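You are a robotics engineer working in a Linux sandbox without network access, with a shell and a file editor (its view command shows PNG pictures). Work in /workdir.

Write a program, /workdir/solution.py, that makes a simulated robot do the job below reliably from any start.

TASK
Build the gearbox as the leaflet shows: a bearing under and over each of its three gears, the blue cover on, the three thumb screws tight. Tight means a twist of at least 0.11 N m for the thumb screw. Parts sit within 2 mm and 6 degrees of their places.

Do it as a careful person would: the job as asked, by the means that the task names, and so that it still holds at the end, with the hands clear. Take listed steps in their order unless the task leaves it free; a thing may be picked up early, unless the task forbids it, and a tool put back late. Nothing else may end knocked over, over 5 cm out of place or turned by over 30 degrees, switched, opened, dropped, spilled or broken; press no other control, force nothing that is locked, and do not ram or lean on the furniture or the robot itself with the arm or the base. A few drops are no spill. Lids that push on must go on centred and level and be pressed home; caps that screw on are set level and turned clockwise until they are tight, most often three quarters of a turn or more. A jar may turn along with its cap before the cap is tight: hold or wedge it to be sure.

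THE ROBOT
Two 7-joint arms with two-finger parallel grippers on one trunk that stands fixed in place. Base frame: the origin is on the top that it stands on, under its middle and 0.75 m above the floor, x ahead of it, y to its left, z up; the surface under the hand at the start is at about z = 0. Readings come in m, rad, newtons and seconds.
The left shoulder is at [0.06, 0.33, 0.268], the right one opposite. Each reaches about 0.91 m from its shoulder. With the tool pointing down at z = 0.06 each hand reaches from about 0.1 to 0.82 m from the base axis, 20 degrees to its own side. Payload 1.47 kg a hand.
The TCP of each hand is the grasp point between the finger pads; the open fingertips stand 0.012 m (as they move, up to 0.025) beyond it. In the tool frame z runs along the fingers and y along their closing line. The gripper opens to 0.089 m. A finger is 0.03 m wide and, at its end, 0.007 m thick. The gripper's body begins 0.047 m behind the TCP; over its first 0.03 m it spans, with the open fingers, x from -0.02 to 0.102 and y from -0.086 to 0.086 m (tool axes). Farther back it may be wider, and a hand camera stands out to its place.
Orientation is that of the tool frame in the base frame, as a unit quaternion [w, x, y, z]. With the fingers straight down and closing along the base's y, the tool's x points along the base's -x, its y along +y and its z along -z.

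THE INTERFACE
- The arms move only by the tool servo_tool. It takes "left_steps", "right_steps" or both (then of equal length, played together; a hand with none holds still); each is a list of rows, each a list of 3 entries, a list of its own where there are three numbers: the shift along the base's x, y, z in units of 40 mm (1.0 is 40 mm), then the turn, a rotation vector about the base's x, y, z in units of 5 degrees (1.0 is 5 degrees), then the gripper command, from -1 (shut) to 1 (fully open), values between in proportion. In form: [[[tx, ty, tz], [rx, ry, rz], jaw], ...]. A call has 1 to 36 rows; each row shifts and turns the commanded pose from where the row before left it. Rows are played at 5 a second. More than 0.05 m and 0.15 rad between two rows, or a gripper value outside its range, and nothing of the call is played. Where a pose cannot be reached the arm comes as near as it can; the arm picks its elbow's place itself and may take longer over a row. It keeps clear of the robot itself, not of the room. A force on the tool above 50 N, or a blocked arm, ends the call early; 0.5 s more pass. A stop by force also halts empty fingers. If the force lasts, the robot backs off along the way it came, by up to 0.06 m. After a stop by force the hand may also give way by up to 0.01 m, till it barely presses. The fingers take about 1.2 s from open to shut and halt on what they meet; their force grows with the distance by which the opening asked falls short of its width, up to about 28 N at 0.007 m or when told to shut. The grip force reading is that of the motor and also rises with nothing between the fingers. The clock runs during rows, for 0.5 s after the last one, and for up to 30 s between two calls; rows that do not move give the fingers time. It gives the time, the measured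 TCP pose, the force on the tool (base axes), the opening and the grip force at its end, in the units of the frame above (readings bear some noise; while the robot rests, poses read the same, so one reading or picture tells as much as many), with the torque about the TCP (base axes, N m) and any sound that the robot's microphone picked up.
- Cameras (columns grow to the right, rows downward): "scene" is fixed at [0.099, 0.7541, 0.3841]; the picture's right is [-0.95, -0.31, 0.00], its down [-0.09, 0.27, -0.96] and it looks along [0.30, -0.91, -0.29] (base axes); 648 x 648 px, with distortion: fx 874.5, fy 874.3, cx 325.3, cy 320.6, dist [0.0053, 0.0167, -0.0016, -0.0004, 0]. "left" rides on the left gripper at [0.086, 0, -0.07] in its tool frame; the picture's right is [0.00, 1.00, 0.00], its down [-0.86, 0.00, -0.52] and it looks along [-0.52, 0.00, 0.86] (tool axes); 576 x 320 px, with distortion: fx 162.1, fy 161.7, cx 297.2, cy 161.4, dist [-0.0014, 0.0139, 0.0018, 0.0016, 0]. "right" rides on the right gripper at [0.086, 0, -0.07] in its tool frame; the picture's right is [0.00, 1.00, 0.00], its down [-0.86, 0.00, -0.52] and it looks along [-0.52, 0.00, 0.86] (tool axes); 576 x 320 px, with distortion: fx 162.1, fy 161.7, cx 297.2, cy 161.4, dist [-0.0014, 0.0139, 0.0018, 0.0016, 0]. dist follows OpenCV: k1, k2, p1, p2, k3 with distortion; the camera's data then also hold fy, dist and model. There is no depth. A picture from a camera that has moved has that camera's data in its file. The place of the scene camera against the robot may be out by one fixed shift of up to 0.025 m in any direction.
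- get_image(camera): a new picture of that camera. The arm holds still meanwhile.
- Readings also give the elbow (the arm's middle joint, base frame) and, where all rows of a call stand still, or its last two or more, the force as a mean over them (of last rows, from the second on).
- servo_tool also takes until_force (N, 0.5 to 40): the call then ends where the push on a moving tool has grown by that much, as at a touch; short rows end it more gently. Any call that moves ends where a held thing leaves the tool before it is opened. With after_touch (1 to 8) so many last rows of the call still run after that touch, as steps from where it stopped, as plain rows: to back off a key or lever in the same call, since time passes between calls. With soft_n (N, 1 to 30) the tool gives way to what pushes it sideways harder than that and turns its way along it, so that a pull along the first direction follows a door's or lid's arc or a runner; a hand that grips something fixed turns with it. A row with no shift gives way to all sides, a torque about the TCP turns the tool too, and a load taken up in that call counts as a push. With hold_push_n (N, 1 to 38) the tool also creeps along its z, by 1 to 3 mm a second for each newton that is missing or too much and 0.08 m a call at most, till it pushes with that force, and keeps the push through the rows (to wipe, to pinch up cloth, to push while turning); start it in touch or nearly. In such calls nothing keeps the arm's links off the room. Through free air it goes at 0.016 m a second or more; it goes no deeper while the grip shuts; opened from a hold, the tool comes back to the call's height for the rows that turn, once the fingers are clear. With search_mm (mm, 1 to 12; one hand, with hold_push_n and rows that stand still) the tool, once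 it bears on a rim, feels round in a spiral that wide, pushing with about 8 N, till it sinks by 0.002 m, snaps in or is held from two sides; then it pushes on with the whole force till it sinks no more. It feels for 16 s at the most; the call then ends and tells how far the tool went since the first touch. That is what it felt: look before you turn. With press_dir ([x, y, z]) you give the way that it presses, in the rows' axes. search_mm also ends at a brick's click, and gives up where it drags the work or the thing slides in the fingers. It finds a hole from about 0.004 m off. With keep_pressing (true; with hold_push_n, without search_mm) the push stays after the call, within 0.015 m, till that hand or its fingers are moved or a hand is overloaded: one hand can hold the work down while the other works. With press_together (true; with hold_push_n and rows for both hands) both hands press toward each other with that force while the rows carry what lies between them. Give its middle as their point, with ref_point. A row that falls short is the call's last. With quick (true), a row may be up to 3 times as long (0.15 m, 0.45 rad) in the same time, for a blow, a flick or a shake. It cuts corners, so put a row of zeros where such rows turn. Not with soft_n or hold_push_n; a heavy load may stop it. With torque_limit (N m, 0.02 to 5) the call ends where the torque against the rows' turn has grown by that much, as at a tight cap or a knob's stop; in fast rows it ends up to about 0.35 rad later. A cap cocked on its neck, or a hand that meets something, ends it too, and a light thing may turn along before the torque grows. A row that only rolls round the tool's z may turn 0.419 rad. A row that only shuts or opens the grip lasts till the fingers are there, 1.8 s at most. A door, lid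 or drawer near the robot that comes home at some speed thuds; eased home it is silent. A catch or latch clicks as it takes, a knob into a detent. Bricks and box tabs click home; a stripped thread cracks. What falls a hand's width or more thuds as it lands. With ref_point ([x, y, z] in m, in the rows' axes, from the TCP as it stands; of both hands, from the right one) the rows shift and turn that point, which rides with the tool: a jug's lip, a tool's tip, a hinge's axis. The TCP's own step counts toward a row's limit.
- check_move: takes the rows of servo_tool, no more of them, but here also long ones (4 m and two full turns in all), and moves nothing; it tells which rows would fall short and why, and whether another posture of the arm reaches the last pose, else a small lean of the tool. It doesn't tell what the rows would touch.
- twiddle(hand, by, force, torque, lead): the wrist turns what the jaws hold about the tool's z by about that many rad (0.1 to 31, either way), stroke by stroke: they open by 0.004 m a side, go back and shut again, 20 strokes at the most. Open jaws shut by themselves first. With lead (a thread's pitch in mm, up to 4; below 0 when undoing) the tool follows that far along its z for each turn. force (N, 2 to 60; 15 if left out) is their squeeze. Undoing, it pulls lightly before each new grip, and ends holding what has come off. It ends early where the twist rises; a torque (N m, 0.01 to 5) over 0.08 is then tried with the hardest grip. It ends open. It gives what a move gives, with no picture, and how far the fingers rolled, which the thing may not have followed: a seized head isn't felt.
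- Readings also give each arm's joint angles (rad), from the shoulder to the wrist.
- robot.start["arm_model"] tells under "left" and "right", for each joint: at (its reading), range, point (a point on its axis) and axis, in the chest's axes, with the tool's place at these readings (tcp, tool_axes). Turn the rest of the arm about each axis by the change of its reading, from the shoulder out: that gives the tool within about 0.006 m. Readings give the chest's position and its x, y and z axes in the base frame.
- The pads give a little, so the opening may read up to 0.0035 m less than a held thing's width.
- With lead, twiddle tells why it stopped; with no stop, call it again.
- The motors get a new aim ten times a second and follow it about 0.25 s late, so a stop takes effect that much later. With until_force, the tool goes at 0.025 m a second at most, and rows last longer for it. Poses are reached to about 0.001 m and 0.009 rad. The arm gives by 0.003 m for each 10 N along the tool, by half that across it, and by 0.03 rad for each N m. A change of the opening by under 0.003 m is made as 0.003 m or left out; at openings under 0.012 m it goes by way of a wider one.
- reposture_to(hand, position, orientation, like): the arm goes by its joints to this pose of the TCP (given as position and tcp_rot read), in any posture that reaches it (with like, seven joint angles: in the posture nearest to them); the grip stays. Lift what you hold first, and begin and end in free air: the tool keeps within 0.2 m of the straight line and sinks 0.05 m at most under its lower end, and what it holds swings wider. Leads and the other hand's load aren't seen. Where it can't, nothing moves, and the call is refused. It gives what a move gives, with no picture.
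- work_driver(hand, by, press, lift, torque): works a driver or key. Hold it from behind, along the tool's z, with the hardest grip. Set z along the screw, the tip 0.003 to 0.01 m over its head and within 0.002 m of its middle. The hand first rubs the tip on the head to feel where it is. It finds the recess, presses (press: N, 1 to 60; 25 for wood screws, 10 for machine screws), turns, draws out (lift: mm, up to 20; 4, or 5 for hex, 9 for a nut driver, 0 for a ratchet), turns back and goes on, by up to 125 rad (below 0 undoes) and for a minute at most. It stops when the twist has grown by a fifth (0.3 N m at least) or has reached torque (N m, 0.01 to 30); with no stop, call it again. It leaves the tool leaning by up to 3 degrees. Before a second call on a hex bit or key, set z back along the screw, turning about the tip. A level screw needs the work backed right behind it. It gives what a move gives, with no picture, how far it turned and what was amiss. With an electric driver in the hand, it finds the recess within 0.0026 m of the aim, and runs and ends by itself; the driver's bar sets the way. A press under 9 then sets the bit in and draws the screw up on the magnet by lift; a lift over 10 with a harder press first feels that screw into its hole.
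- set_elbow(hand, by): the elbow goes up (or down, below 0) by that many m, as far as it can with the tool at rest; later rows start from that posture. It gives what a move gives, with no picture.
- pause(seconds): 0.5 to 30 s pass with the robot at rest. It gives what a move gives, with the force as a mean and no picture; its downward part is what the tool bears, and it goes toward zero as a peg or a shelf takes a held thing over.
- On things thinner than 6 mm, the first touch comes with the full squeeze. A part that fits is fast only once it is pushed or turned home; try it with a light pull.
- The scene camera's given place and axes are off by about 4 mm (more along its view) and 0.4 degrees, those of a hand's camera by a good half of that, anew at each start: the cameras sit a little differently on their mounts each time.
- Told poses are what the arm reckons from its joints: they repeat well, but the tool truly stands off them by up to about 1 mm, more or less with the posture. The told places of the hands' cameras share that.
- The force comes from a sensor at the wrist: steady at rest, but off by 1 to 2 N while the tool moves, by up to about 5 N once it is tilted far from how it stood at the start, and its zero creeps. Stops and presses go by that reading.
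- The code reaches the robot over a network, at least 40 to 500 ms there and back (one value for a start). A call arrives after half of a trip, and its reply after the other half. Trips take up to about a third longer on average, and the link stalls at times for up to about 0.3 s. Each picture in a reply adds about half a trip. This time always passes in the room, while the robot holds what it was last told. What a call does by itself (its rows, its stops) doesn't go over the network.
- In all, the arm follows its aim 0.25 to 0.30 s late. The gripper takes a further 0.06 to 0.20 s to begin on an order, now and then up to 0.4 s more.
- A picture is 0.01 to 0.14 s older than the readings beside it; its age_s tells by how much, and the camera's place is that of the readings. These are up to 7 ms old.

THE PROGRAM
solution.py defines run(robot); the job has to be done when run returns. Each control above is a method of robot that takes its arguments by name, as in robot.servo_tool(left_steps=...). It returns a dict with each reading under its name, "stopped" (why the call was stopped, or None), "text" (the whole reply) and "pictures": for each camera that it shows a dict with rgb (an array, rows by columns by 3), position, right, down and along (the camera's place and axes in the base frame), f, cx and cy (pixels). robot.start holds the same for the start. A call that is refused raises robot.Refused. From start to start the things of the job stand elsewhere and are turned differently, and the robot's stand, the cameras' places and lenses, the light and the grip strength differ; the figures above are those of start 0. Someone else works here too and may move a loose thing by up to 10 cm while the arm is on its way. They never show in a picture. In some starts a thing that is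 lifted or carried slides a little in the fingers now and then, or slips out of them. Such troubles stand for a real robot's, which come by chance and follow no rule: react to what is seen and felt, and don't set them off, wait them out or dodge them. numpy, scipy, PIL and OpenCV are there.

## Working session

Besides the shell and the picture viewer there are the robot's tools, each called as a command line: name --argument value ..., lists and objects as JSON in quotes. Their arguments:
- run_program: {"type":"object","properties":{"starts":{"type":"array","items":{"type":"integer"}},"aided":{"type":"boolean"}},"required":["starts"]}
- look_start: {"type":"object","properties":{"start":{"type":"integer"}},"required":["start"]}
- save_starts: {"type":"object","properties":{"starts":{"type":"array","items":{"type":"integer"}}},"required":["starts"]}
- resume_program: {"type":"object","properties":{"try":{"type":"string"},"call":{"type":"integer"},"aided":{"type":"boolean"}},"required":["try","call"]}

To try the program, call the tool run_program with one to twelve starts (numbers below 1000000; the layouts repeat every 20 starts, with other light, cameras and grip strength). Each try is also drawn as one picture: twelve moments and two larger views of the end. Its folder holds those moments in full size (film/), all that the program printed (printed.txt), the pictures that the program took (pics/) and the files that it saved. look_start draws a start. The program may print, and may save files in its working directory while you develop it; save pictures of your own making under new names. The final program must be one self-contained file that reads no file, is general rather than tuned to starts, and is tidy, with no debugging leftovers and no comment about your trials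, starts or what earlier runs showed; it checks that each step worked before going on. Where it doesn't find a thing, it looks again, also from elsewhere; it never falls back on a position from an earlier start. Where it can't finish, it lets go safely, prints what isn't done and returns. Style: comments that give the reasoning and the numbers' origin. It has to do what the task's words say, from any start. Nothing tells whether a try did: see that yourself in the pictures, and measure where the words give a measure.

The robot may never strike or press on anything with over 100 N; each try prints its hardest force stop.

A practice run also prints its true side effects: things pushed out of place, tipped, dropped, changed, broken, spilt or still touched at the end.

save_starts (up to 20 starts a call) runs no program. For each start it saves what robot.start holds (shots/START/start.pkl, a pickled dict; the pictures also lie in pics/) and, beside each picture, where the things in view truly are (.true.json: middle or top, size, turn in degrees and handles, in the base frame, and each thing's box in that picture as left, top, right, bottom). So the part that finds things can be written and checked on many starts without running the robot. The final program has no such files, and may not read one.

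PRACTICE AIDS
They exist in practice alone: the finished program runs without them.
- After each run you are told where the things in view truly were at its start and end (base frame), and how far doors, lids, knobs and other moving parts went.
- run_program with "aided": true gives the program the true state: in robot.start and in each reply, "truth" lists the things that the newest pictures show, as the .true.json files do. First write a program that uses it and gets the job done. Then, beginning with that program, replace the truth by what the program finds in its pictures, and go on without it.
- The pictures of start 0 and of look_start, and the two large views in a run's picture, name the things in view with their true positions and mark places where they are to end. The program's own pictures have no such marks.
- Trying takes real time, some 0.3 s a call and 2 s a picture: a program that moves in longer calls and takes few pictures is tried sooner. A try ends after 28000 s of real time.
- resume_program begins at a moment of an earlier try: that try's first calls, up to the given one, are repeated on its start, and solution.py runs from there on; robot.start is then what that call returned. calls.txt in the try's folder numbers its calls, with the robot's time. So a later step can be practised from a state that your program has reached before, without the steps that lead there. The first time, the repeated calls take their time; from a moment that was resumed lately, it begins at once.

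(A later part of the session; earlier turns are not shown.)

run_program --starts '[3,10,11,12,13,14]' --aided true

```text
start 3: the program ran to its end; ended at 1613 s after 1011 calls; force stops 0; side effects: none; picture: runs/021_start3/film.png
truly, at the start (base frame, m): large bearing middle [0.265, 0.055, 0.028], turned -90.0 degrees; large bearing middle [0.265, 0.115, 0.028], turned -90.0 degrees; small bearing middle [0.265, -0.2, 0.028], turned -90.0 degrees; small bearing middle [0.265, -0.25, 0.028], turned -90.0 degrees; small bearing middle [0.325, -0.2, 0.028], turned -90.0 degrees; small bearing middle [0.325, -0.25, 0.028], turned -90.0 degrees; differential gear middle [0.188, -0.044, 0.018], turned 29.0 degrees; idler shaft middle [0.211, 0.031, 0.028], turned -154.0 degrees; idler gear middle [0.35, 0.158, 0.021], turned 148.0 degrees; top shaft middle [0.369, 0.219, 0.022], turned 21.0 degrees; gearbox cover middle [0.422, -0.239, 0.032], turned -90.0 degrees; thumb screw middle [0.231, 0.116, 0.024], turned -18.0 degrees; thumb screw middle [0.397, 0.093, 0.024], turned 25.0 degrees; thumb screw middle [0.246, 0.154, 0.024], turned -148.0 degrees; lower gearbox half middle [0.35, -0.069, 0.023], turned -90.0 degrees; gearbox parts board middle [0.35, -0.075, 0.015], turned -90.0 degrees
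truly, at the end (base frame, m): large bearing middle [0.265, 0.115, 0.028], turned -90.0 degrees; small bearing middle [0.35, -0.086, 0.023], turned -75.0 degrees; small bearing middle [0.265, -0.25, 0.028], turned -90.0 degrees; small bearing middle [0.35, -0.11, 0.023], turned -75.0 degrees; small bearing middle [0.325, -0.25, 0.028], turned -90.0 degrees; differential gear middle [0.35, -0.047, 0.036], turned -47.0 degrees; idler shaft middle [0.35, -0.086, 0.031], turned -168.0 degrees; idler gear middle [0.35, 0.158, 0.021], turned 148.0 degrees; top shaft middle [0.416, -0.041, 0.024], turned 176.0 degrees; gearbox cover middle [0.422, -0.239, 0.032], turned -90.0 degrees; thumb screw middle [0.231, 0.116, 0.024], turned -18.0 degrees; thumb screw middle [0.397, 0.093, 0.024], turned 25.0 degrees; thumb screw middle [0.307, 0.15, 0.024], turned -58.0 degrees; gear grease tub middle [0.61, -0.62, 0.015], turned -85.0 degrees
Trying again: the idler shaft slipped out of the fingers
Trying again: the top shaft slipped out of the fingers
Trying again: the hands cannot get at the top shaft
Trying again: the hands cannot get at the top shaft
Trying again: the hands cannot get at the top shaft
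Trying again: the hands cannot get at the top shaft
Trying again: the hands cannot get at the top shaft
Trying again: the hands cannot get at the top shaft
Trying again: the hands cannot get at the top shaft
Trying again: the hands cannot get at the top shaft
Trying again: the hands cannot get at the top shaft
Trying again: the hands cannot get at the top shaft
Trying again: the hands cannot get at the top shaft
Giving up: the top shaft could not be put in
Not in place: the top shaft, the idler gear, the idler's upper bearing, the top shaft's upper bearing, the differential's upper bearing, the cover, thumb screw 1, thumb screw 2, thumb screw 3
Not tight: thumb screw 1, thumb screw 2, thumb screw 3
calls 1011 sim 1612.6 wall 1253 cpu 254 {'servo_tool': 658, 'get_image': 137, 'check_move': 122, 'reposture_to': 45}

start 10: the program ran to its end; ended at 1637 s after 1182 calls; force stops 0; side effects: none; picture: runs/021_start10/film.png
truly, at the start (base frame, m): large bearing middle [0.265, 0.055, 0.028], turned -90.0 degrees; large bearing middle [0.265, 0.115, 0.028], turned -90.0 degrees; small bearing middle [0.265, -0.2, 0.028], turned -90.0 degrees; small bearing middle [0.265, -0.25, 0.028], turned -90.0 degrees; small bearing middle [0.325, -0.2, 0.028], turned -90.0 degrees; small bearing middle [0.325, -0.25, 0.028], turned -90.0 degrees; differential gear middle [0.171, 0.11, 0.017], turned -105.0 degrees; idler shaft middle [0.369, 0.125, 0.028], turned -105.0 degrees; idler gear middle [0.457, 0.178, 0.021], turned -112.0 degrees; top shaft middle [0.327, 0.212, 0.022], turned 19.0 degrees; gearbox cover middle [0.422, -0.239, 0.032], turned -90.0 degrees; thumb screw middle [0.252, 0.212, 0.008], turned -40.0 degrees; thumb screw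 middle [0.412, -0.102, 0.024], turned -113.0 degrees; thumb screw middle [0.432, 0.02, 0.024], turned -73.0 degrees; lower gearbox half middle [0.35, -0.069, 0.023], turned -90.0 degrees; gearbox parts board middle [0.35, -0.075, 0.015], turned -90.0 degrees
truly, at the end (base frame, m): large bearing middle [0.351, -0.047, 0.04], turned -87.0 degrees; small bearing middle [0.349, -0.11, 0.039], turned -87.0 degrees; small bearing middle [0.349, -0.11, 0.022], turned -77.0 degrees; small bearing middle [0.35, -0.086, 0.04], turned -60.0 degrees; differential gear middle [0.351, -0.047, 0.036], turned -129.0 degrees; idler shaft middle [0.35, -0.086, 0.031], turned -118.0 degrees; idler gear middle [0.35, -0.087, 0.031], turned -141.0 degrees; top shaft middle [0.349, -0.11, 0.042], turned -12.0 degrees; gearbox cover middle [0.35, -0.069, 0.045], turned -92.0 degrees; thumb screw middle [0.382, -0.106, 0.044], turned 45.0 degrees; thumb screw middle [0.352, -0.009, 0.044], turned 52.0 degrees; thumb screw middle [0.316, -0.104, 0.044], turned -75.0 degrees; gear grease tub middle [0.61, -0.62, 0.015], turned -85.0 degrees
Trying again: the small bearing slipped out of the fingers
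Trying again: the thumb screw slipped out of the fingers
Trying again: the thumb screw slipped out of the fingers
Trying again: the thumb screw slipped out of the fingers
Trying again: the thumb screw slipped out of the fingers
The gearbox is built, and its three screws are tight.
calls 1182 sim 1636.7 wall 1486 cpu 149 {'servo_tool': 1079, 'get_image': 107, 'check_move': 83, 'reposture_to': 24}

start 11: the program ran to its end; ended at 2993 s after 2100 calls; force stops 2, the hardest at 50 N; side effects: none; picture: runs/021_start11/film.png
truly, at the start (base frame, m): large bearing middle [0.215, 0.105, 0.028], turned -90.0 degrees; large bearing middle [0.215, 0.165, 0.028], turned -90.0 degrees; small bearing middle [0.215, -0.15, 0.028], turned -90.0 degrees; small bearing middle [0.215, -0.2, 0.028], turned -90.0 degrees; small bearing middle [0.275, -0.15, 0.028], turned -90.0 degrees; small bearing middle [0.275, -0.2, 0.028], turned -90.0 degrees; differential gear middle [0.124, 0.16, 0.017], turned -72.0 degrees; idler shaft middle [0.376, 0.027, 0.028], turned -28.0 degrees; idler gear middle [0.377, -0.032, 0.021], turned -22.0 degrees; top shaft middle [0.271, 0.099, 0.038], turned 131.0 degrees; gearbox cover middle [0.372, -0.189, 0.032], turned -90.0 degrees; thumb screw middle [0.17, -0.077, 0.024], turned 29.0 degrees; thumb screw middle [0.273, 0.225, 0.024], turned 151.0 degrees; thumb screw middle [0.333, 0.18, 0.024], turned -116.0 degrees; lower gearbox half middle [0.3, -0.019, 0.023], turned -90.0 degrees; gearbox leaflet middle [0.582, 0.009, 0.133], turned -90.0 degrees
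truly, at the end (base frame, m): small bearing middle [0.289, -0.054, 0.031], turned -117.0 degrees; small bearing middle [0.307, -0.062, 0.029], turned -113.0 degrees; small bearing middle [0.302, -0.035, 0.04], turned -86.0 degrees; differential gear middle [0.301, 0.004, 0.036], turned -124.0 degrees; idler shaft middle [0.302, -0.035, 0.031], turned -6.0 degrees; idler gear middle [0.302, -0.035, 0.031], turned 21.0 degrees; top shaft middle [0.289, -0.054, 0.031], turned 66.0 degrees; gearbox cover middle [0.265, -0.002, 0.049], turned -139.0 degrees; thumb screw middle [0.286, -0.049, 0.042], turned 22.0 degrees; thumb screw middle [0.268, -0.049, 0.045], turned 80.0 degrees; thumb screw middle [0.32, -0.165, 0.024], turned 30.0 degrees; gear grease tub middle [0.56, -0.57, 0.015], turned -85.0 degrees; copper grease tub middle [0.545, -0.635, 0.015], turned -100.0 degrees; thin shock oil bottle middle [0.645, -0.515, 0.051], turned -115.0 degrees; medium shock oil bottle middle [0.636, -0.567, 0.051], turned -90.0 degrees
Trying again: the small bearing slipped out of the fingers
Trying again: the fingers did not close on the small bearing as they should
Trying again: the fingers did not close on the small bearing as they should
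Trying again: the small bearing has moved
Trying again: the fingers did not close on the small bearing as they should
Trying again: the fingers did not close on the small bearing as they should
Trying again: the small bearing slipped out of the fingers
Trying again: the small bearing slipped out of the fingers
Trying again: the small bearing slipped out of the fingers
Trying again: the idler's upper bearing does not go in
Trying again: the small bearing slipped out of the fingers
Trying again: thumb screw 2 has not stayed in its place
Trying again: thumb screw 2 has not stayed in its place
Trying again: thumb screw 2 has not stayed in its place
Trying again: the thumb screw slipped out of the fingers
Trying again: thumb screw 2 has not stayed in its place
Trying again: the fingers met something beside the thumb screw
Trying again: the fingers met something beside the thumb screw
Trying again: the fingers met something beside the thumb screw
Trying again: the fingers met something beside the thumb screw
Trying again: thumb screw 2 has not stayed in its place
Giving up: thumb screw 2 could not be put in
Not in place: thumb screw 2, thumb screw 3
Not tight: thumb screw 1, thumb screw 2, thumb screw 3
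calls 2099 sim 2992.8 wall 3139 cpu 384 {'servo_tool': 2261, 'get_image': 195, 'check_move': 198, 'reposture_to': 67, 'set_elbow': 0}

start 12: the program ran to its end; ended at 1553 s after 959 calls; force stops 0; side effects: none; picture: runs/021_start12/film.png
truly, at the start (base frame, m): large bearing middle [0.265, 0.105, 0.028], turned -90.0 degrees; large bearing middle [0.265, 0.165, 0.028], turned -90.0 degrees; small bearing middle [0.265, -0.15, 0.028], turned -90.0 degrees; small bearing middle [0.265, -0.2, 0.028], turned -90.0 degrees; small bearing middle [0.325, -0.15, 0.028], turned -90.0 degrees; small bearing middle [0.325, -0.2, 0.028], turned -90.0 degrees; differential gear middle [0.196, 0.092, 0.02], turned 104.0 degrees; idler shaft middle [0.216, -0.035, 0.028], turned -134.0 degrees; idler gear middle [0.195, 0.206, 0.005], turned -148.0 degrees; top shaft middle [0.454, 0.266, 0.022], turned 39.0 degrees; gearbox cover middle [0.422, -0.189, 0.032], turned -90.0 degrees; thumb screw middle [0.186, -0.123, 0.008], turned -64.0 degrees; thumb screw middle [0.303, 0.134, 0.024], turned -72.0 degrees; thumb screw middle [0.439, 0.2, 0.024], turned 62.0 degrees; lower gearbox half middle [0.35, -0.019, 0.023], turned -90.0 degrees; gearbox parts board middle [0.35, -0.025, 0.015], turned -90.0 degrees
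truly, at the end (base frame, m): differential gear middle [0.35, 0.003, 0.036], turned 177.0 degrees; top shaft middle [0.35, -0.06, 0.042], turned -6.0 degrees; gearbox cover middle [0.35, -0.018, 0.045], turned -90.0 degrees; thumb screw middle [0.317, -0.055, 0.044], turned 155.0 degrees; thumb screw middle [0.35, 0.041, 0.044], turned -43.0 degrees; thumb screw middle [0.383, -0.055, 0.044], turned 95.0 degrees; gear grease tub middle [0.61, -0.57, 0.015], turned -85.0 degrees; copper grease tub middle [0.595, -0.635, 0.015], turned -100.0 degrees
Trying again: the differential gear slipped out of the fingers
Trying again: the thumb screw slipped out of the fingers
The gearbox is built, and its three screws are tight.
calls 959 sim 1552.7 wall 1253 cpu 121 {'servo_tool': 858, 'get_image': 98, 'check_move': 81, 'reposture_to': 39}

start 13: the program ran to its end; ended at 1098 s after 850 calls; force stops 0; side effects: none; picture: runs/021_start13/film.png
truly, at the start (base frame, m): large bearing middle [0.215, 0.105, 0.028], turned -90.0 degrees; large bearing middle [0.215, 0.165, 0.028], turned -90.0 degrees; small bearing middle [0.215, -0.15, 0.028], turned -90.0 degrees; small bearing middle [0.215, -0.2, 0.028], turned -90.0 degrees; small bearing middle [0.275, -0.15, 0.028], turned -90.0 degrees; small bearing middle [0.275, -0.2, 0.028], turned -90.0 degrees; differential gear middle [0.378, 0.222, 0.033], turned 158.0 degrees; idler shaft middle [0.167, 0.059, 0.028], turned 159.0 degrees; idler gear middle [0.27, 0.205, 0.021], turned 7.0 degrees; top shaft middle [0.313, 0.085, 0.038], turned -171.0 degrees; gearbox cover middle [0.372, -0.189, 0.032], turned -90.0 degrees; thumb screw middle [0.11, -0.119, 0.008], turned -50.0 degrees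; thumb screw middle [0.319, 0.159, 0.024], turned -65.0 degrees; thumb screw middle [0.28, 0.163, 0.024], turned 159.0 degrees; lower gearbox half middle [0.3, -0.019, 0.023], turned -90.0 degrees; gearbox leaflet middle [0.569, 0.01, 0.133], turned -94.0 degrees
truly, at the end (base frame, m): large bearing middle [0.215, 0.165, 0.028], turned -90.0 degrees; small bearing middle [0.3, -0.061, 0.039], turned -75.0 degrees; small bearing middle [0.3, -0.036, 0.04], turned -75.0 degrees; differential gear middle [0.299, 0.003, 0.036], turned 128.0 degrees; idler shaft middle [0.3, -0.036, 0.031], turned 173.0 degrees; idler gear middle [0.301, -0.036, 0.031], turned -8.0 degrees; top shaft middle [0.3, -0.06, 0.042], turned 159.0 degrees; gearbox cover middle [0.372, -0.189, 0.032], turned -90.0 degrees; thumb screw middle [0.11, -0.119, 0.008], turned -50.0 degrees; thumb screw middle [0.318, 0.158, 0.024], turned -139.0 degrees; thumb screw middle [0.28, 0.164, 0.024], turned 86.0 degrees; gear grease tub middle [0.56, -0.57, 0.015], turned -85.0 degrees; copper grease tub middle [0.545, -0.635, 0.015], turned -100.0 degrees; thin shock oil bottle middle [0.645, -0.515, 0.051], turned -115.0 degrees; medium shock oil bottle middle [0.636, -0.567, 0.051], turned -90.0 degrees
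Trying again: the top shaft slipped out of the fingers
Trying again: the large bearing slipped out of the fingers
Trying again: the fingers did not close on the large bearing as they should
Trying again: the fingers did not close on the large bearing as they should
Trying again: the fingers did not close on the large bearing as they should
Trying again: the hands cannot get at the large bearing
Trying again: the fingers did not close on the large bearing as they should
Trying again: the hands cannot get at the large bearing
Trying again: the fingers did not close on the large bearing as they should
Trying again: the hands cannot get at the large bearing
Trying again: the hands cannot get at the large bearing
Trying again: the hands cannot get at the large bearing
Trying again: the fingers did not close on the large bearing as they should
Giving up: the differential's upper bearing could not be put in
Not in place: the differential's upper bearing, the cover, thumb screw 1, thumb screw 2, thumb screw 3
Not tight: thumb screw 1, thumb screw 2, thumb screw 3
calls 850 sim 1097.8 wall 974 cpu 123 {'servo_tool': 651, 'get_image': 73, 'check_move': 64, 'reposture_to': 27}

start 14: the program ran to its end; ended at 1867 s after 1210 calls; force stops 0; side effects: none; picture: runs/021_start14/film.png
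truly, at the start (base frame, m): large bearing middle [0.215, 0.105, 0.028], turned -90.0 degrees; large bearing middle [0.215, 0.165, 0.028], turned -90.0 degrees; small bearing middle [0.215, -0.15, 0.028], turned -90.0 degrees; small bearing middle [0.215, -0.2, 0.028], turned -90.0 degrees; small bearing middle [0.275, -0.15, 0.028], turned -90.0 degrees; small bearing middle [0.275, -0.2, 0.028], turned -90.0 degrees; differential gear middle [0.319, 0.254, 0.019], turned 104.0 degrees; idler shaft middle [0.312, -0.145, 0.028], turned 38.0 degrees; idler gear middle [0.133, 0.096, 0.005], turned 168.0 degrees; top shaft middle [0.141, 0.043, 0.022], turned -67.0 degrees; gearbox cover middle [0.32, -0.301, 0.027], turned 6.0 degrees; thumb screw middle [0.143, -0.122, 0.008], turned -61.0 degrees; thumb screw middle [0.238, 0.255, 0.018], turned 108.0 degrees; thumb screw middle [0.433, 0.047, 0.024], turned -34.0 degrees; gearbox leaflet middle [0.559, 0.001, 0.133], turned -90.0 degrees; lower gearbox half middle [0.3, -0.019, 0.023], turned -90.0 degrees
truly, at the end (base frame, m): differential gear middle [0.3, 0.004, 0.036], turned 102.0 degrees; top shaft middle [0.3, -0.059, 0.042], turned -172.0 degrees; gearbox cover middle [0.3, -0.018, 0.045], turned -90.0 degrees; thumb screw middle [0.267, -0.055, 0.044], turned 108.0 degrees; thumb screw middle [0.333, -0.055, 0.044], turned 86.0 degrees; thumb screw middle [0.3, 0.041, 0.044], turned 35.0 degrees; gear grease tub middle [0.56, -0.57, 0.015], turned -85.0 degrees; copper grease tub middle [0.545, -0.635, 0.015], turned -100.0 degrees; thin shock oil bottle middle [0.645, -0.515, 0.051], turned -115.0 degrees; medium shock oil bottle middle [0.636, -0.567, 0.051], turned -90.0 degrees
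Trying again: the small bearing slipped out of the fingers
Trying again: the hands cannot get at the small bearing
Trying again: the hands cannot get at the small bearing
Trying again: the hands cannot get at the small bearing
Trying again: the hands cannot get at the small bearing
Trying again: the hands cannot get at the small bearing
Trying again: the hands cannot get at the small bearing
Trying again: the small bearing slipped out of the fingers
Trying again: the thumb screw slipped out of the fingers
Trying again: the thumb screw slipped out of the fingers
The gearbox is built, and its three screws are tight.
calls 1210 sim 1866.5 wall 1431 cpu 142 {'servo_tool': 974, 'get_image': 113, 'check_move': 108, 'reposture_to': 49}
```

```bash
cd /workdir && ls && wc -l src/* && cat build.sh && cat wrap.py && cat exp/parts.py exp/drop.py exp/loose.py
```

```text
build.sh
calls.py
dev.py
dv.py
ed.py
ev_rec.py
exp
exp_base.py
exp_base2.py
mos.py
pics
runs
shots
solution.py
src
start0
view
wrap.py
   123 src/10_geometry.py
   179 src/20_shapes.py
   256 src/30_vision.py
    81 src/40_room.py
   292 src/50_arm.py
   215 src/60_finding.py
    88 src/65_grips.py
   255 src/70_bench.py
   254 src/80_handling.py
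   262 src/90_job.py
  2005 total
#!/bin/bash
# build.sh [exp/file.py]  -> solution.py (with the dev wrapper if an experiment is named)
cd /workdir
if [ -n "$1" ]; then cat src/*.py wrap.py "$1" > solution.py; else cat src/*.py > solution.py; fi
python3 -c "import ast;ast.parse(open('solution.py').read())" && wc -l solution.py

# ======================= development wrapper (not part of the final program)
import pickle as _pk, time as _tm, traceback as _tb
np.set_printoptions(suppress=True, precision=2, linewidth=220)
LOG = dict(views=[], notes=[], calls=[])
class _Robot:
    def __init__(s, r): s._r = r; s.start = r.start; s.Refused = r.Refused; s.n = 0; s.t = 0; s.wall = {}; s.base = 0
    def __getattr__(s, name):
        f = getattr(s._r, name)
        def call(**kw):
            t0 = _tm.time(); out = f(**kw); s.n += 1
            s.wall[name] = s.wall.get(name, 0) + _tm.time() - t0
            s.t = out.get('time', s.t)
            if 'truth' in out and name == 'get_image': LOG.setdefault('truth', {})[s.n + s.base] = out['truth']
            if name != 'get_image': LOG['calls'].append(dict(n=s.n + s.base, name=name, kw=kw, text=out['text'] if name == 'check_move' else None, out={k: v for k, v in out.items() if k not in ('pictures', 'truth', 'text')}))
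            ex = [l for l in out['text'].split('\n') if not l.startswith(('left', 'right', 'chest', 'time', 'head pan', 'stops so far') + tuple(SEEN))] if name not in ('get_image', 'check_move') else []
            ex = [l.replace("the force on the tool changed by as much as was asked; the commanded pose now lies on the row's line, as far along as the tool got", 'TOUCH') for l in ex]
            SEEN.update(l for l in ex if l.startswith('hardest'))
            if ex and ex != ['x'] and not (len(ex) == 1 and 'TOUCH' in ex[0]): print('   #%d %s:' % (s.n + s.base, name), ' | '.join(ex)[:500], file=TR, flush=True)
            return out
        return call
SEEN = set()
TR = open('trace.txt', 'w')
def say(*a): print('#%d t%.0f' % (ROBOT.n + ROBOT.base, ROBOT.t), *a, file=TR, flush=True)
_snap = Arm.snap
_last = []
def _flush():
    for v in _last:
        LOG['views'].append(dict(call=v.call, side=v.side, opening=v.opening, p=v.pose.p, R=v.pose.R, p0=v.before.p, R0=v.before.R, mp=v.mount.p, mR=v.mount.R, reg=v.registered, tag=getattr(v, 'tag', ''),
                focal=v.focal, centre=v.centre, lens=v.lens, free=cv2.imencode('.png', (v.free * 255).astype(np.uint8))[1].tobytes()))
    _last.clear()
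def _logged_snap(arm):
    _flush()
    v = _snap(arm); v.call = ROBOT.n + ROBOT.base; v.side = arm.side; v.opening = arm.opening; v.before = v.pose; v.mount = arm.mount
    _last.append(v); return v
Arm.snap = _logged_snap
def dump():
    _flush(); _pk.dump(LOG, open('log.pkl', 'wb'))
def wrapped(main):
    def run(robot):
        global ROBOT
        ROBOT = _Robot(robot); t0 = _tm.time()
        try: main(ROBOT)
        except Exception as e: _tb.print_exc(file=TR); TR.flush(); print('EXC', repr(e)[:150])
        finally:
            dump(); print('calls', ROBOT.n, 'sim', ROBOT.t, 'wall %.0f' % (_tm.time() - t0), 'cpu %.0f' % _tm.process_time(), {k: round(v) for k, v in ROBOT.wall.items()})
    return run
def _f(x): return round(float(x), 2) if isinstance(x, (float, np.floating)) else '%s/%.0f' % (np.degrees(x[0][:2]).round(), x[1]) if isinstance(x, tuple) and len(x) == 2 and isinstance(x[0], np.ndarray) else x
def trace(*a): say(*map(_f, a))
_SH = {s.name: s for s in KIT + [LOWER_HALF]}
ALL = STEPS + SCREW_STEPS
def _P(p): return (p.p, p.R)
def _T(t): return t and (t.shape.name, _P(t.pose), t.score)
def _U(t): return t and Thing(_SH[t[0]], Pose(*t[1]), t[2])
def checkpoint(b, k):
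    LOG['notes'].append(dict(k=k, call=ROBOT.n + getattr(ROBOT, 'base', 0), busy=b.busy.side, housing=_T(b.housing), loose=[_T(t) for t in b.loose], done=[ALL.index(s) for s in b.done], unfound=b.unfound,
        arms=[dict(frame=_P(a.frame), mount=_P(a.mount), foot=a.foot, error=a.error, height_error=a.height_error, asked=a.asked, load=_T(a.load), reply={k: v for k, v in a.reply.items() if k not in ('pictures', 'truth', 'arm_model')}) for a in b.arms]))
    say('=== checkpoint', k); dump()
def restore(robot, run, k):
    c = [n for n in _pk.load(open('/workdir/runs/%s/log.pkl' % run, 'rb'))['notes'] if n['k'] == k][-1]
    robot.start = _pk.load(open('/workdir/shots/0/start.pkl', 'rb')); robot.base = c['call']
    b = Bench(robot); b.housing = _U(c['housing']); b.loose = [_U(t) for t in c['loose']]; b.done = [ALL[i] for i in c.get('done', range(len(c.get('built', []))))]
    for a, d in zip(b.arms, c['arms']):
        a.frame, a.mount, a.error, a.asked, a.load = Pose(*d["frame"]), Pose(*d["mount"]), d['error'], d['asked'], _U(d['load']); a.read(d['reply']); a.height_error = d.get('height_error', 0.0)
        if a.side == c['busy']: b.busy = a
    return b
import os as _os
TIGHTEN = None
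_fit_part, _tighten, _prepare, _run = fit_part, tighten, Bench.prepare, run
def fit_part(b, step):
    checkpoint(b, ALL.index(step)); _fit_part(b, step)
def tighten(b, step):
    checkpoint(b, 3 + ALL.index(step))
    if TIGHTEN is None or ALL.index(step) in TIGHTEN: _tighten(b, step)
def prepare(b):
    trace(_os.getcwd())
    _prepare(b)
    trace('MISSING', [s.name for s in b.missing()])
Bench.prepare = prepare
run = wrapped(_run)
import zlib as _z
_rng = np.random.default_rng(_z.crc32(_os.getcwd().encode()))
P_DROP = 0.25
_play, _take = Arm.play, take
_armed = [False]
def take(b, thing, plan):
    _take(b, thing, plan); _armed[0] = _rng.random() < P_DROP
def play(arm, poses, opening=None, **kw):
    if _armed[0] and arm.load and not kw and len(poses) > 4:
        _armed[0] = False
        i = _rng.integers(1, min(len(poses), 34))
        rows = arm.rows(poses[:i + 2], 0)
        for r in rows[i - 1:]: r[2] = float(np.clip(2 * (arm.gripped + 6) / FULLY_OPEN - 1, -1, 1))
        arm.read(arm.robot.servo_tool(**{arm.side + "_steps": rows}))
        trace('INJECT', arm.load.shape.name, poses[i].p, i, len(poses))
        return _play(arm, [arm.pose] * 5, 0)
    return _play(arm, poses, opening, **kw)
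Arm.play = play
TIGHTEN = set()
import os as _os
TIGHTEN = None
_fit_part, _tighten, _prepare, _run = fit_part, tighten, Bench.prepare, run
def fit_part(b, step):
    checkpoint(b, ALL.index(step)); _fit_part(b, step)
def tighten(b, step):
    checkpoint(b, 3 + ALL.index(step))
    if TIGHTEN is None or ALL.index(step) in TIGHTEN: _tighten(b, step)
def prepare(b):
    trace(_os.getcwd())
    _prepare(b)
    trace('MISSING', [s.name for s in b.missing()])
Bench.prepare = prepare
run = wrapped(_run)
TIGHTEN = set()
```

```bash
cd /workdir && cat src/00* src/10_geometry.py src/20_shapes.py 2>/dev/null
```

```text
"""Builds the gearbox in the order of its leaflet.

The cutting mat on the parts board carries a 10 mm grid.  Every hand picture is registered to
that grid, so the camera, the hand and the parts are all known in one frame, the board's, free
of the errors of the camera mount and of the arm.  Parts are found by fitting their outlines
to several pictures.  They are put in by feel, and each is checked in place before the next.

Lengths are in mm and angles in degrees.  The board's frame has its origin under the board's
middle at table level, x toward the leaflet, y to the robot's left and z up.
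"""
import copy
import functools
import itertools
import re

import cv2
import numpy as np
from scipy import ndimage
from scipy.spatial import ConvexHull
from scipy.spatial.transform import Rotation

X, Y, Z = np.eye(3)
HAND_DOWN = np.diag([-1.0, 1.0, -1.0])  # fingers down, closing along y, camera toward -x


class Setback(Exception):
    """An attempt did not work out; the step may be tried again."""


class Stuck(Exception):
    """The job cannot be carried on."""


# ------------------------------------------------------------------------------- geometry

def unit(v):
    return v / np.maximum(np.linalg.norm(v, axis=-1, keepdims=True), 1e-9)


def turn(axis, degrees):
    return Rotation.from_rotvec(np.multiply.outer(np.radians(degrees), axis)).as_matrix()


def rotation_vector(R):
    return Rotation.from_matrix(R).as_rotvec()


def angle_between(a, b):
    return np.degrees(np.arccos(np.clip(unit(a) @ unit(b), -1, 1)))


def swing(a, b):
    """The shortest rotation that takes direction a to direction b."""
    normal = np.cross(a, b)
    if np.linalg.norm(normal) < 1e-6:
        normal = np.cross(a, X if abs(a[0]) < 0.9 else Y)
    return turn(unit(normal), angle_between(a, b))


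def wrap(degrees):
    return (degrees + 180) % 360 - 180


def bearing_of(v):
    return np.degrees(np.arctan2(v[1], v[0]))


def on_circle(degrees):
    a = np.radians(degrees)
    return np.stack([np.cos(a), np.sin(a), 0 * a], -1)


class Pose:
    """A frame's origin p and axes R (as columns).  Calling it maps points out of the frame."""

    def __init__(self, p=(0, 0, 0), R=None):
        self.p = np.array(p, float)
        self.R = np.eye(3) if R is None else np.array(R, float)

    def __call__(self, points):
        return np.asarray(points) @ self.R.T + self.p

    def __matmul__(self, other):
        return Pose(self(other.p), self.R @ other.R)

    def inverse(self):
        return Pose(-self.p @ self.R, self.R.T)

    def moved(self, by):
        return Pose(self.p + by, self.R)

    def nudged(self, step):
        """Shifted by step[:3] and turned about its origin by step[3:] (radians)."""
        return Pose(self.p + step[:3], Rotation.from_rotvec(step[3:]).as_matrix() @ self.R)

    def step_from(self, other):
        return np.r_[self.p - other.p, rotation_vector(self.R @ other.R.T)]

    @property
    def axis(self):
        return self.R[:, 2]


def stiffness(shift, tilt, axes=np.eye(3)):
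    """Information matrix of a pose known to so many mm and degrees along and about `axes`."""
    sigma = np.r_[np.broadcast_to(shift, 3), np.radians(np.broadcast_to(tilt, 3))]
    frame = np.kron(np.eye(2), axes)
    return frame @ np.diag(sigma ** -2.0) @ frame.T


def robust_step(J, miss, weight, prior, off_prior, scale):
    """Least squares step for J @ step = miss in which misses beyond `scale` count for little."""
    step = np.zeros(6)
    for softness in (3, 2, 1.4, 1, 1):
        w = weight / (1 + ((miss - J @ step) / (scale * softness)) ** 2) ** 2
        step = np.linalg.solve((J.T * w) @ J + prior, (J.T * w) @ miss - prior @ off_prior)
    return step


def peak_offset(left, middle, right):
    """Where a parabola through three samples peaks, in samples from the middle one."""
    return np.clip(0.5 * (left - right) / np.minimum(left - 2 * middle + right, -1e-9), -1, 1)


# --------------------------------------------------------------- the kit and the gripper
# All sizes are those of the kit itself, measured against the mat's grid.

MAT = 16.0                               # height of the board's top
BOARD_HALF = np.array([140.0, 260.0])
DIFF_SEAT, IDLER_SEAT, TOP_SEAT = (0, 28), (0, -11), (0, -35)
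BOSSES = [(0, 66), (-33, -30), (33, -30)]
FLOOR, POCKET_RIM, WALL_RIM = 19.0, 23.0, 29.0
SMALL_POSTS = [(-25, -125), (-85, -125), (-25, -175), (-85, -175)]
LARGE_POSTS = [(-85, 130), (-85, 190)]
POST_TOP = 24.0                          # where a bearing rests on its post


class Turned:
    """A part that is round about its z axis, with its origin at the middle of its lower end.

    steps are its cylinders (radius, from, to); rings are further circles on its end faces
    (radius, height, +1 if facing up).  A polished part's underside mirrors the ground, so
    that no edge shows there.
    """

    def __init__(self, name, steps, rings=(), polished=False):
        self.name, self.steps, self.polished = name, np.array(steps, float), polished
        self.reversible = len(steps) == 1
        self.length, self.radius = self.steps[:, 2].max(), self.steps[:, 0].max()
        self.middle = Z * self.length / 2
        # On level ground it can only rest on a side of its profile's convex hull.
        hull = ConvexHull([(side * r, h) for r, *ends in steps for h in ends for side in (-1, 1)])
        self.rests = sorted(set(np.round(np.degrees(np.arccos(-hull.equations[:, 1])), 1)))
        circles = [(r, h, 0) for r, *ends in steps for h in ends] + list(rings)
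        rows = []
        for r, h, facing in circles:
            count = 2 * max(4, int(np.pi * r / 2.2))
            rows += [(r, a, h, facing) for a in (np.arange(count) + 0.5) * 2 * np.pi / count]
        self.circle_count = len(rows)
        for r, low, high in steps:
            heights = np.linspace(low + 1, high - 1, max(2, int((high - low) / 2.2)))
            rows += [(r, side, h, 0) for side in (-1, 1) for h in heights]
        self.marks = np.array(rows).T
        self.blocks = [np.concatenate([on_circle(np.arange(0, 360, 22.5)) * r + Z * h for h in ends])
                       for r, *ends in steps]
        self.skin = np.concatenate([on_circle(np.arange(0, 360, 90 / np.ceil(r / 2))) * r + Z * h
                                    for r, low, high in steps
                                    for h in np.linspace(low, high, int((high - low) / 4) + 2)])

    def contains(self, points, margin):
        r, h = np.hypot(points[:, 0], points[:, 1])[:, None], points[:, 2:]
        radius, low, high = self.steps.T
        return bool(np.any((r < radius + margin) & (h > low - margin) & (h < high + margin)))

    def outline(self, p, R, eye):
        """Edge points, their tangents and whether `eye` sees them, for a stack of poses."""
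        r, a, h, facing = self.marks
        axis = R[:, :, 2]
        eye_h = np.sum((eye - p) * axis, 1)[:, None]
        across = eye - p - eye_h * axis
        eye_r = np.linalg.norm(across, axis=1)[:, None] + 1e-6
        frame = np.stack([unit(across), np.cross(axis, unit(across)), axis], 1)
        flank = np.arange(len(r)) >= self.circle_count
        a = np.where(flank, a * np.arccos(np.minimum(r / eye_r, 1)), a)
        x, y = r * np.cos(a), r * np.sin(a)
        seen = (facing * (eye_h - h) >= 0) & (~flank | (eye_r > r))
        if self.polished:
            seen &= flank | (x * frame[:, 0, 2:] + y * frame[:, 1, 2:] > -0.2 * r)
        dx, dy, dh = eye_r - x, -y, eye_h - h + 1e-6
        square = dx * dx + dy * dy + 1e-9
        nearest = -(x * dx + y * dy) / square
        for radius, low, high in self.steps + (-0.15, 0.15, -0.15):
            # The line of sight is inside this cylinder from `enter` to `leave`.
            half = np.sqrt(np.maximum(nearest ** 2 - (x * x + y * y - radius ** 2) / square, 0))
            ends = (low - h) / dh, (high - h) / dh
            enter = np.maximum(np.maximum(nearest - half, np.minimum(*ends)), 0)
            leave = np.minimum(nearest + half, np.maximum(*ends))
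            seen &= leave <= enter
        tangent = np.where(flank[:, None], Z, np.stack([-np.sin(a), np.cos(a), 0 * a], -1))
        return np.stack([x, y, h + 0 * x], -1) @ frame + p[:, None], tangent @ frame, seen


class Casing:
    """A part that is not round: loops of edges that face up, and the convex blocks it is made of."""

    reversible, rests = False, [0.0]

    def __init__(self, name, loops, blocks, middle):
        self.name, self.blocks, self.middle = name, blocks, np.array(middle, float)
        self.skin = np.concatenate([(block * t + np.roll(block, 1, 0) * (1 - t))
                                    for block in blocks for t in (0.25, 0.5, 0.75, 1)])
        points, tangents = [], []
        for loop in loops:
            for a, b in zip(loop, np.roll(loop, -1, 0)):
                count = max(1, round(np.linalg.norm(b - a) / 2.5))
                points += [a + (b - a) * (i + 0.5) / count for i in range(count)]
                tangents += [unit(b - a)] * count
        self.points, self.tangents = np.array(points), np.array(tangents)

    def contains(self, points, margin):
        return bool(np.any(np.all((points > self.skin.min(0) - margin) & (points < self.skin.max(0) + margin), 1)))

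    def outline(self, p, R, eye):
        points = self.points @ R.transpose(0, 2, 1) + p[:, None]
        seen = np.sum((eye - points) * R[:, None, :, 2], -1) > 0
        return points, self.tangents @ R.transpose(0, 2, 1), seen


def ring(x, y, radius, z):
    """A polygon whose sides touch the circle, so that their middles lie on it."""
    count = max(10, int(radius * 2.5))
    return on_circle(np.arange(count) * 360 / count) * radius / np.cos(np.pi / count) + (x, y, z)


def wall(inset, z):
    """The housing's outline: two halves of sixteen-sided figures round the outer gears."""
    half = on_circle(np.linspace(0, 180, 9))
    return np.r_[half * (31 - inset) + (*DIFF_SEAT, z), -half * (25 - inset) + (*TOP_SEAT, z)]


def box(x0, x1, y0, y1, z0, z1, spacing=np.inf):
    """Points on a box's faces; without a spacing, its corners."""
    ticks = [np.linspace(a, b, 2 + int(abs(b - a) / spacing)) for a, b in ((x0, x1), (y0, y1), (z0, z1))]
    points = np.array(list(itertools.product(*ticks)))
    return points[np.any((points == (x0, y0, z0)) | (points == (x1, y1, z1)), 1)]


SMALL_BEARING = Turned("small bearing", [(9.5, 0, 7)],
                       [(r, h, f) for r in (5, 6.6, 8) for h, f in ((0, -1), (7, 1))])
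LARGE_BEARING = Turned("large bearing", [(12, 0, 7)],
                       [(r, h, f) for r in (7.5, 9.1, 10.4) for h, f in ((0, -1), (7, 1))])
IDLER_SHAFT = Turned("idler shaft", [(4.7, 0, 23.7)], polished=True)
IDLER_GEAR = Turned("idler gear", [(14.4, 0, 10)],
                    [(r, h, f) for r in (4.9, 12.6) for h, f in ((0, -1), (10, 1))])
DIFF_GEAR = Turned("differential gear", [(7.2, 0, 7), (25.5, 7, 17), (7.2, 17, 32.7)])
TOP_SHAFT = Turned("top shaft", [(4.7, 0, 7), (10.5, 7, 17), (4.7, 17, 29), (3.2, 29, 43.6)],
                   [(8.5, 7, -1), (8.5, 17, 1)])
SCREW = Turned("thumb screw", [(2, 0, 26), (8, 26, 36)], polished=True)

LOWER_HALF = Casing(
    "lower half",
    [wall(0, WALL_RIM), wall(2.5, WALL_RIM)]
    + [ring(*b, r, z) for b in BOSSES for r, z in ((6.25, WALL_RIM), (2.5, WALL_RIM - 0.8))],
    [np.r_[wall(0, MAT), wall(0, POCKET_RIM)]]
    + [np.concatenate([wall(inset, z)[[i - 1, i]] for inset in (0, 2.5) for z in (MAT, WALL_RIM)])
       for i in range(18)]
    + [np.r_[ring(*b, 6.25, MAT), ring(*b, 6.25, WALL_RIM)] for b in BOSSES],
    (0, 6, WALL_RIM))

PLANK = box(-BOARD_HALF[0], BOARD_HALF[0], -BOARD_HALF[1], BOARD_HALF[1], 0, MAT)
BOARD = Casing("board", [PLANK[[0, 2, 6, 4]], PLANK[[1, 3, 7, 5]]], [PLANK], (0, 0, MAT))

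COVER_TOP = 17.5
HANDLE = (-7, 7, -7.5, 10, COVER_TOP, 32)
COVER = Casing(
    "cover",
    [wall(0, COVER_TOP), ring(*DIFF_SEAT, 7.8, COVER_TOP), ring(*TOP_SEAT, 5.2, COVER_TOP),
     box(*HANDLE)[[1, 3, 7, 5]]] + [ring(*b, 6.4, COVER_TOP) for b in BOSSES],
    [np.r_[wall(0, 0), wall(0, COVER_TOP)], box(*HANDLE)]
    + [np.r_[ring(*b, 6.4, 0), ring(*b, 6.4, COVER_TOP)] for b in BOSSES],
    (0, 6, COVER_TOP))


def fingertip(opening):
    """How far the fingertips stand beyond the TCP: they swing on 55 mm links."""
    return np.sqrt(55 ** 2 - (opening / 2 - 9) ** 2) - 30.04


def finger_boxes(opening):
    """Each finger's pad and the rib on its back, in the tool frame."""
    tip, half = fingertip(opening), opening / 2
    return [(-width, width, side * half, side * (half + thick), tip - 38, tip - short)
            for side in (-1, 1) for width, thick, short in ((15, 7, 0), (6, 13, 8))]


def hand_boxes(opening):
    """The fingers' links, the gripper's body, the camera and the wrist, in the tool frame."""
    tip, half = fingertip(opening), opening / 2
    links = [(-15, 15, side * inner, side * (half + reach), -60, tip - short)
             for side in (-1, 1) for inner, reach, short in ((half, 20, 32), (10, 41, 56))]
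    return links + [(-22, 22, -45, 45, -77, -47), (-38, 38, -52, 52, -160, -70),
                    (38, 104, -22, 22, -110, -57), (-60, 60, -60, 60, -300, -160)]
```

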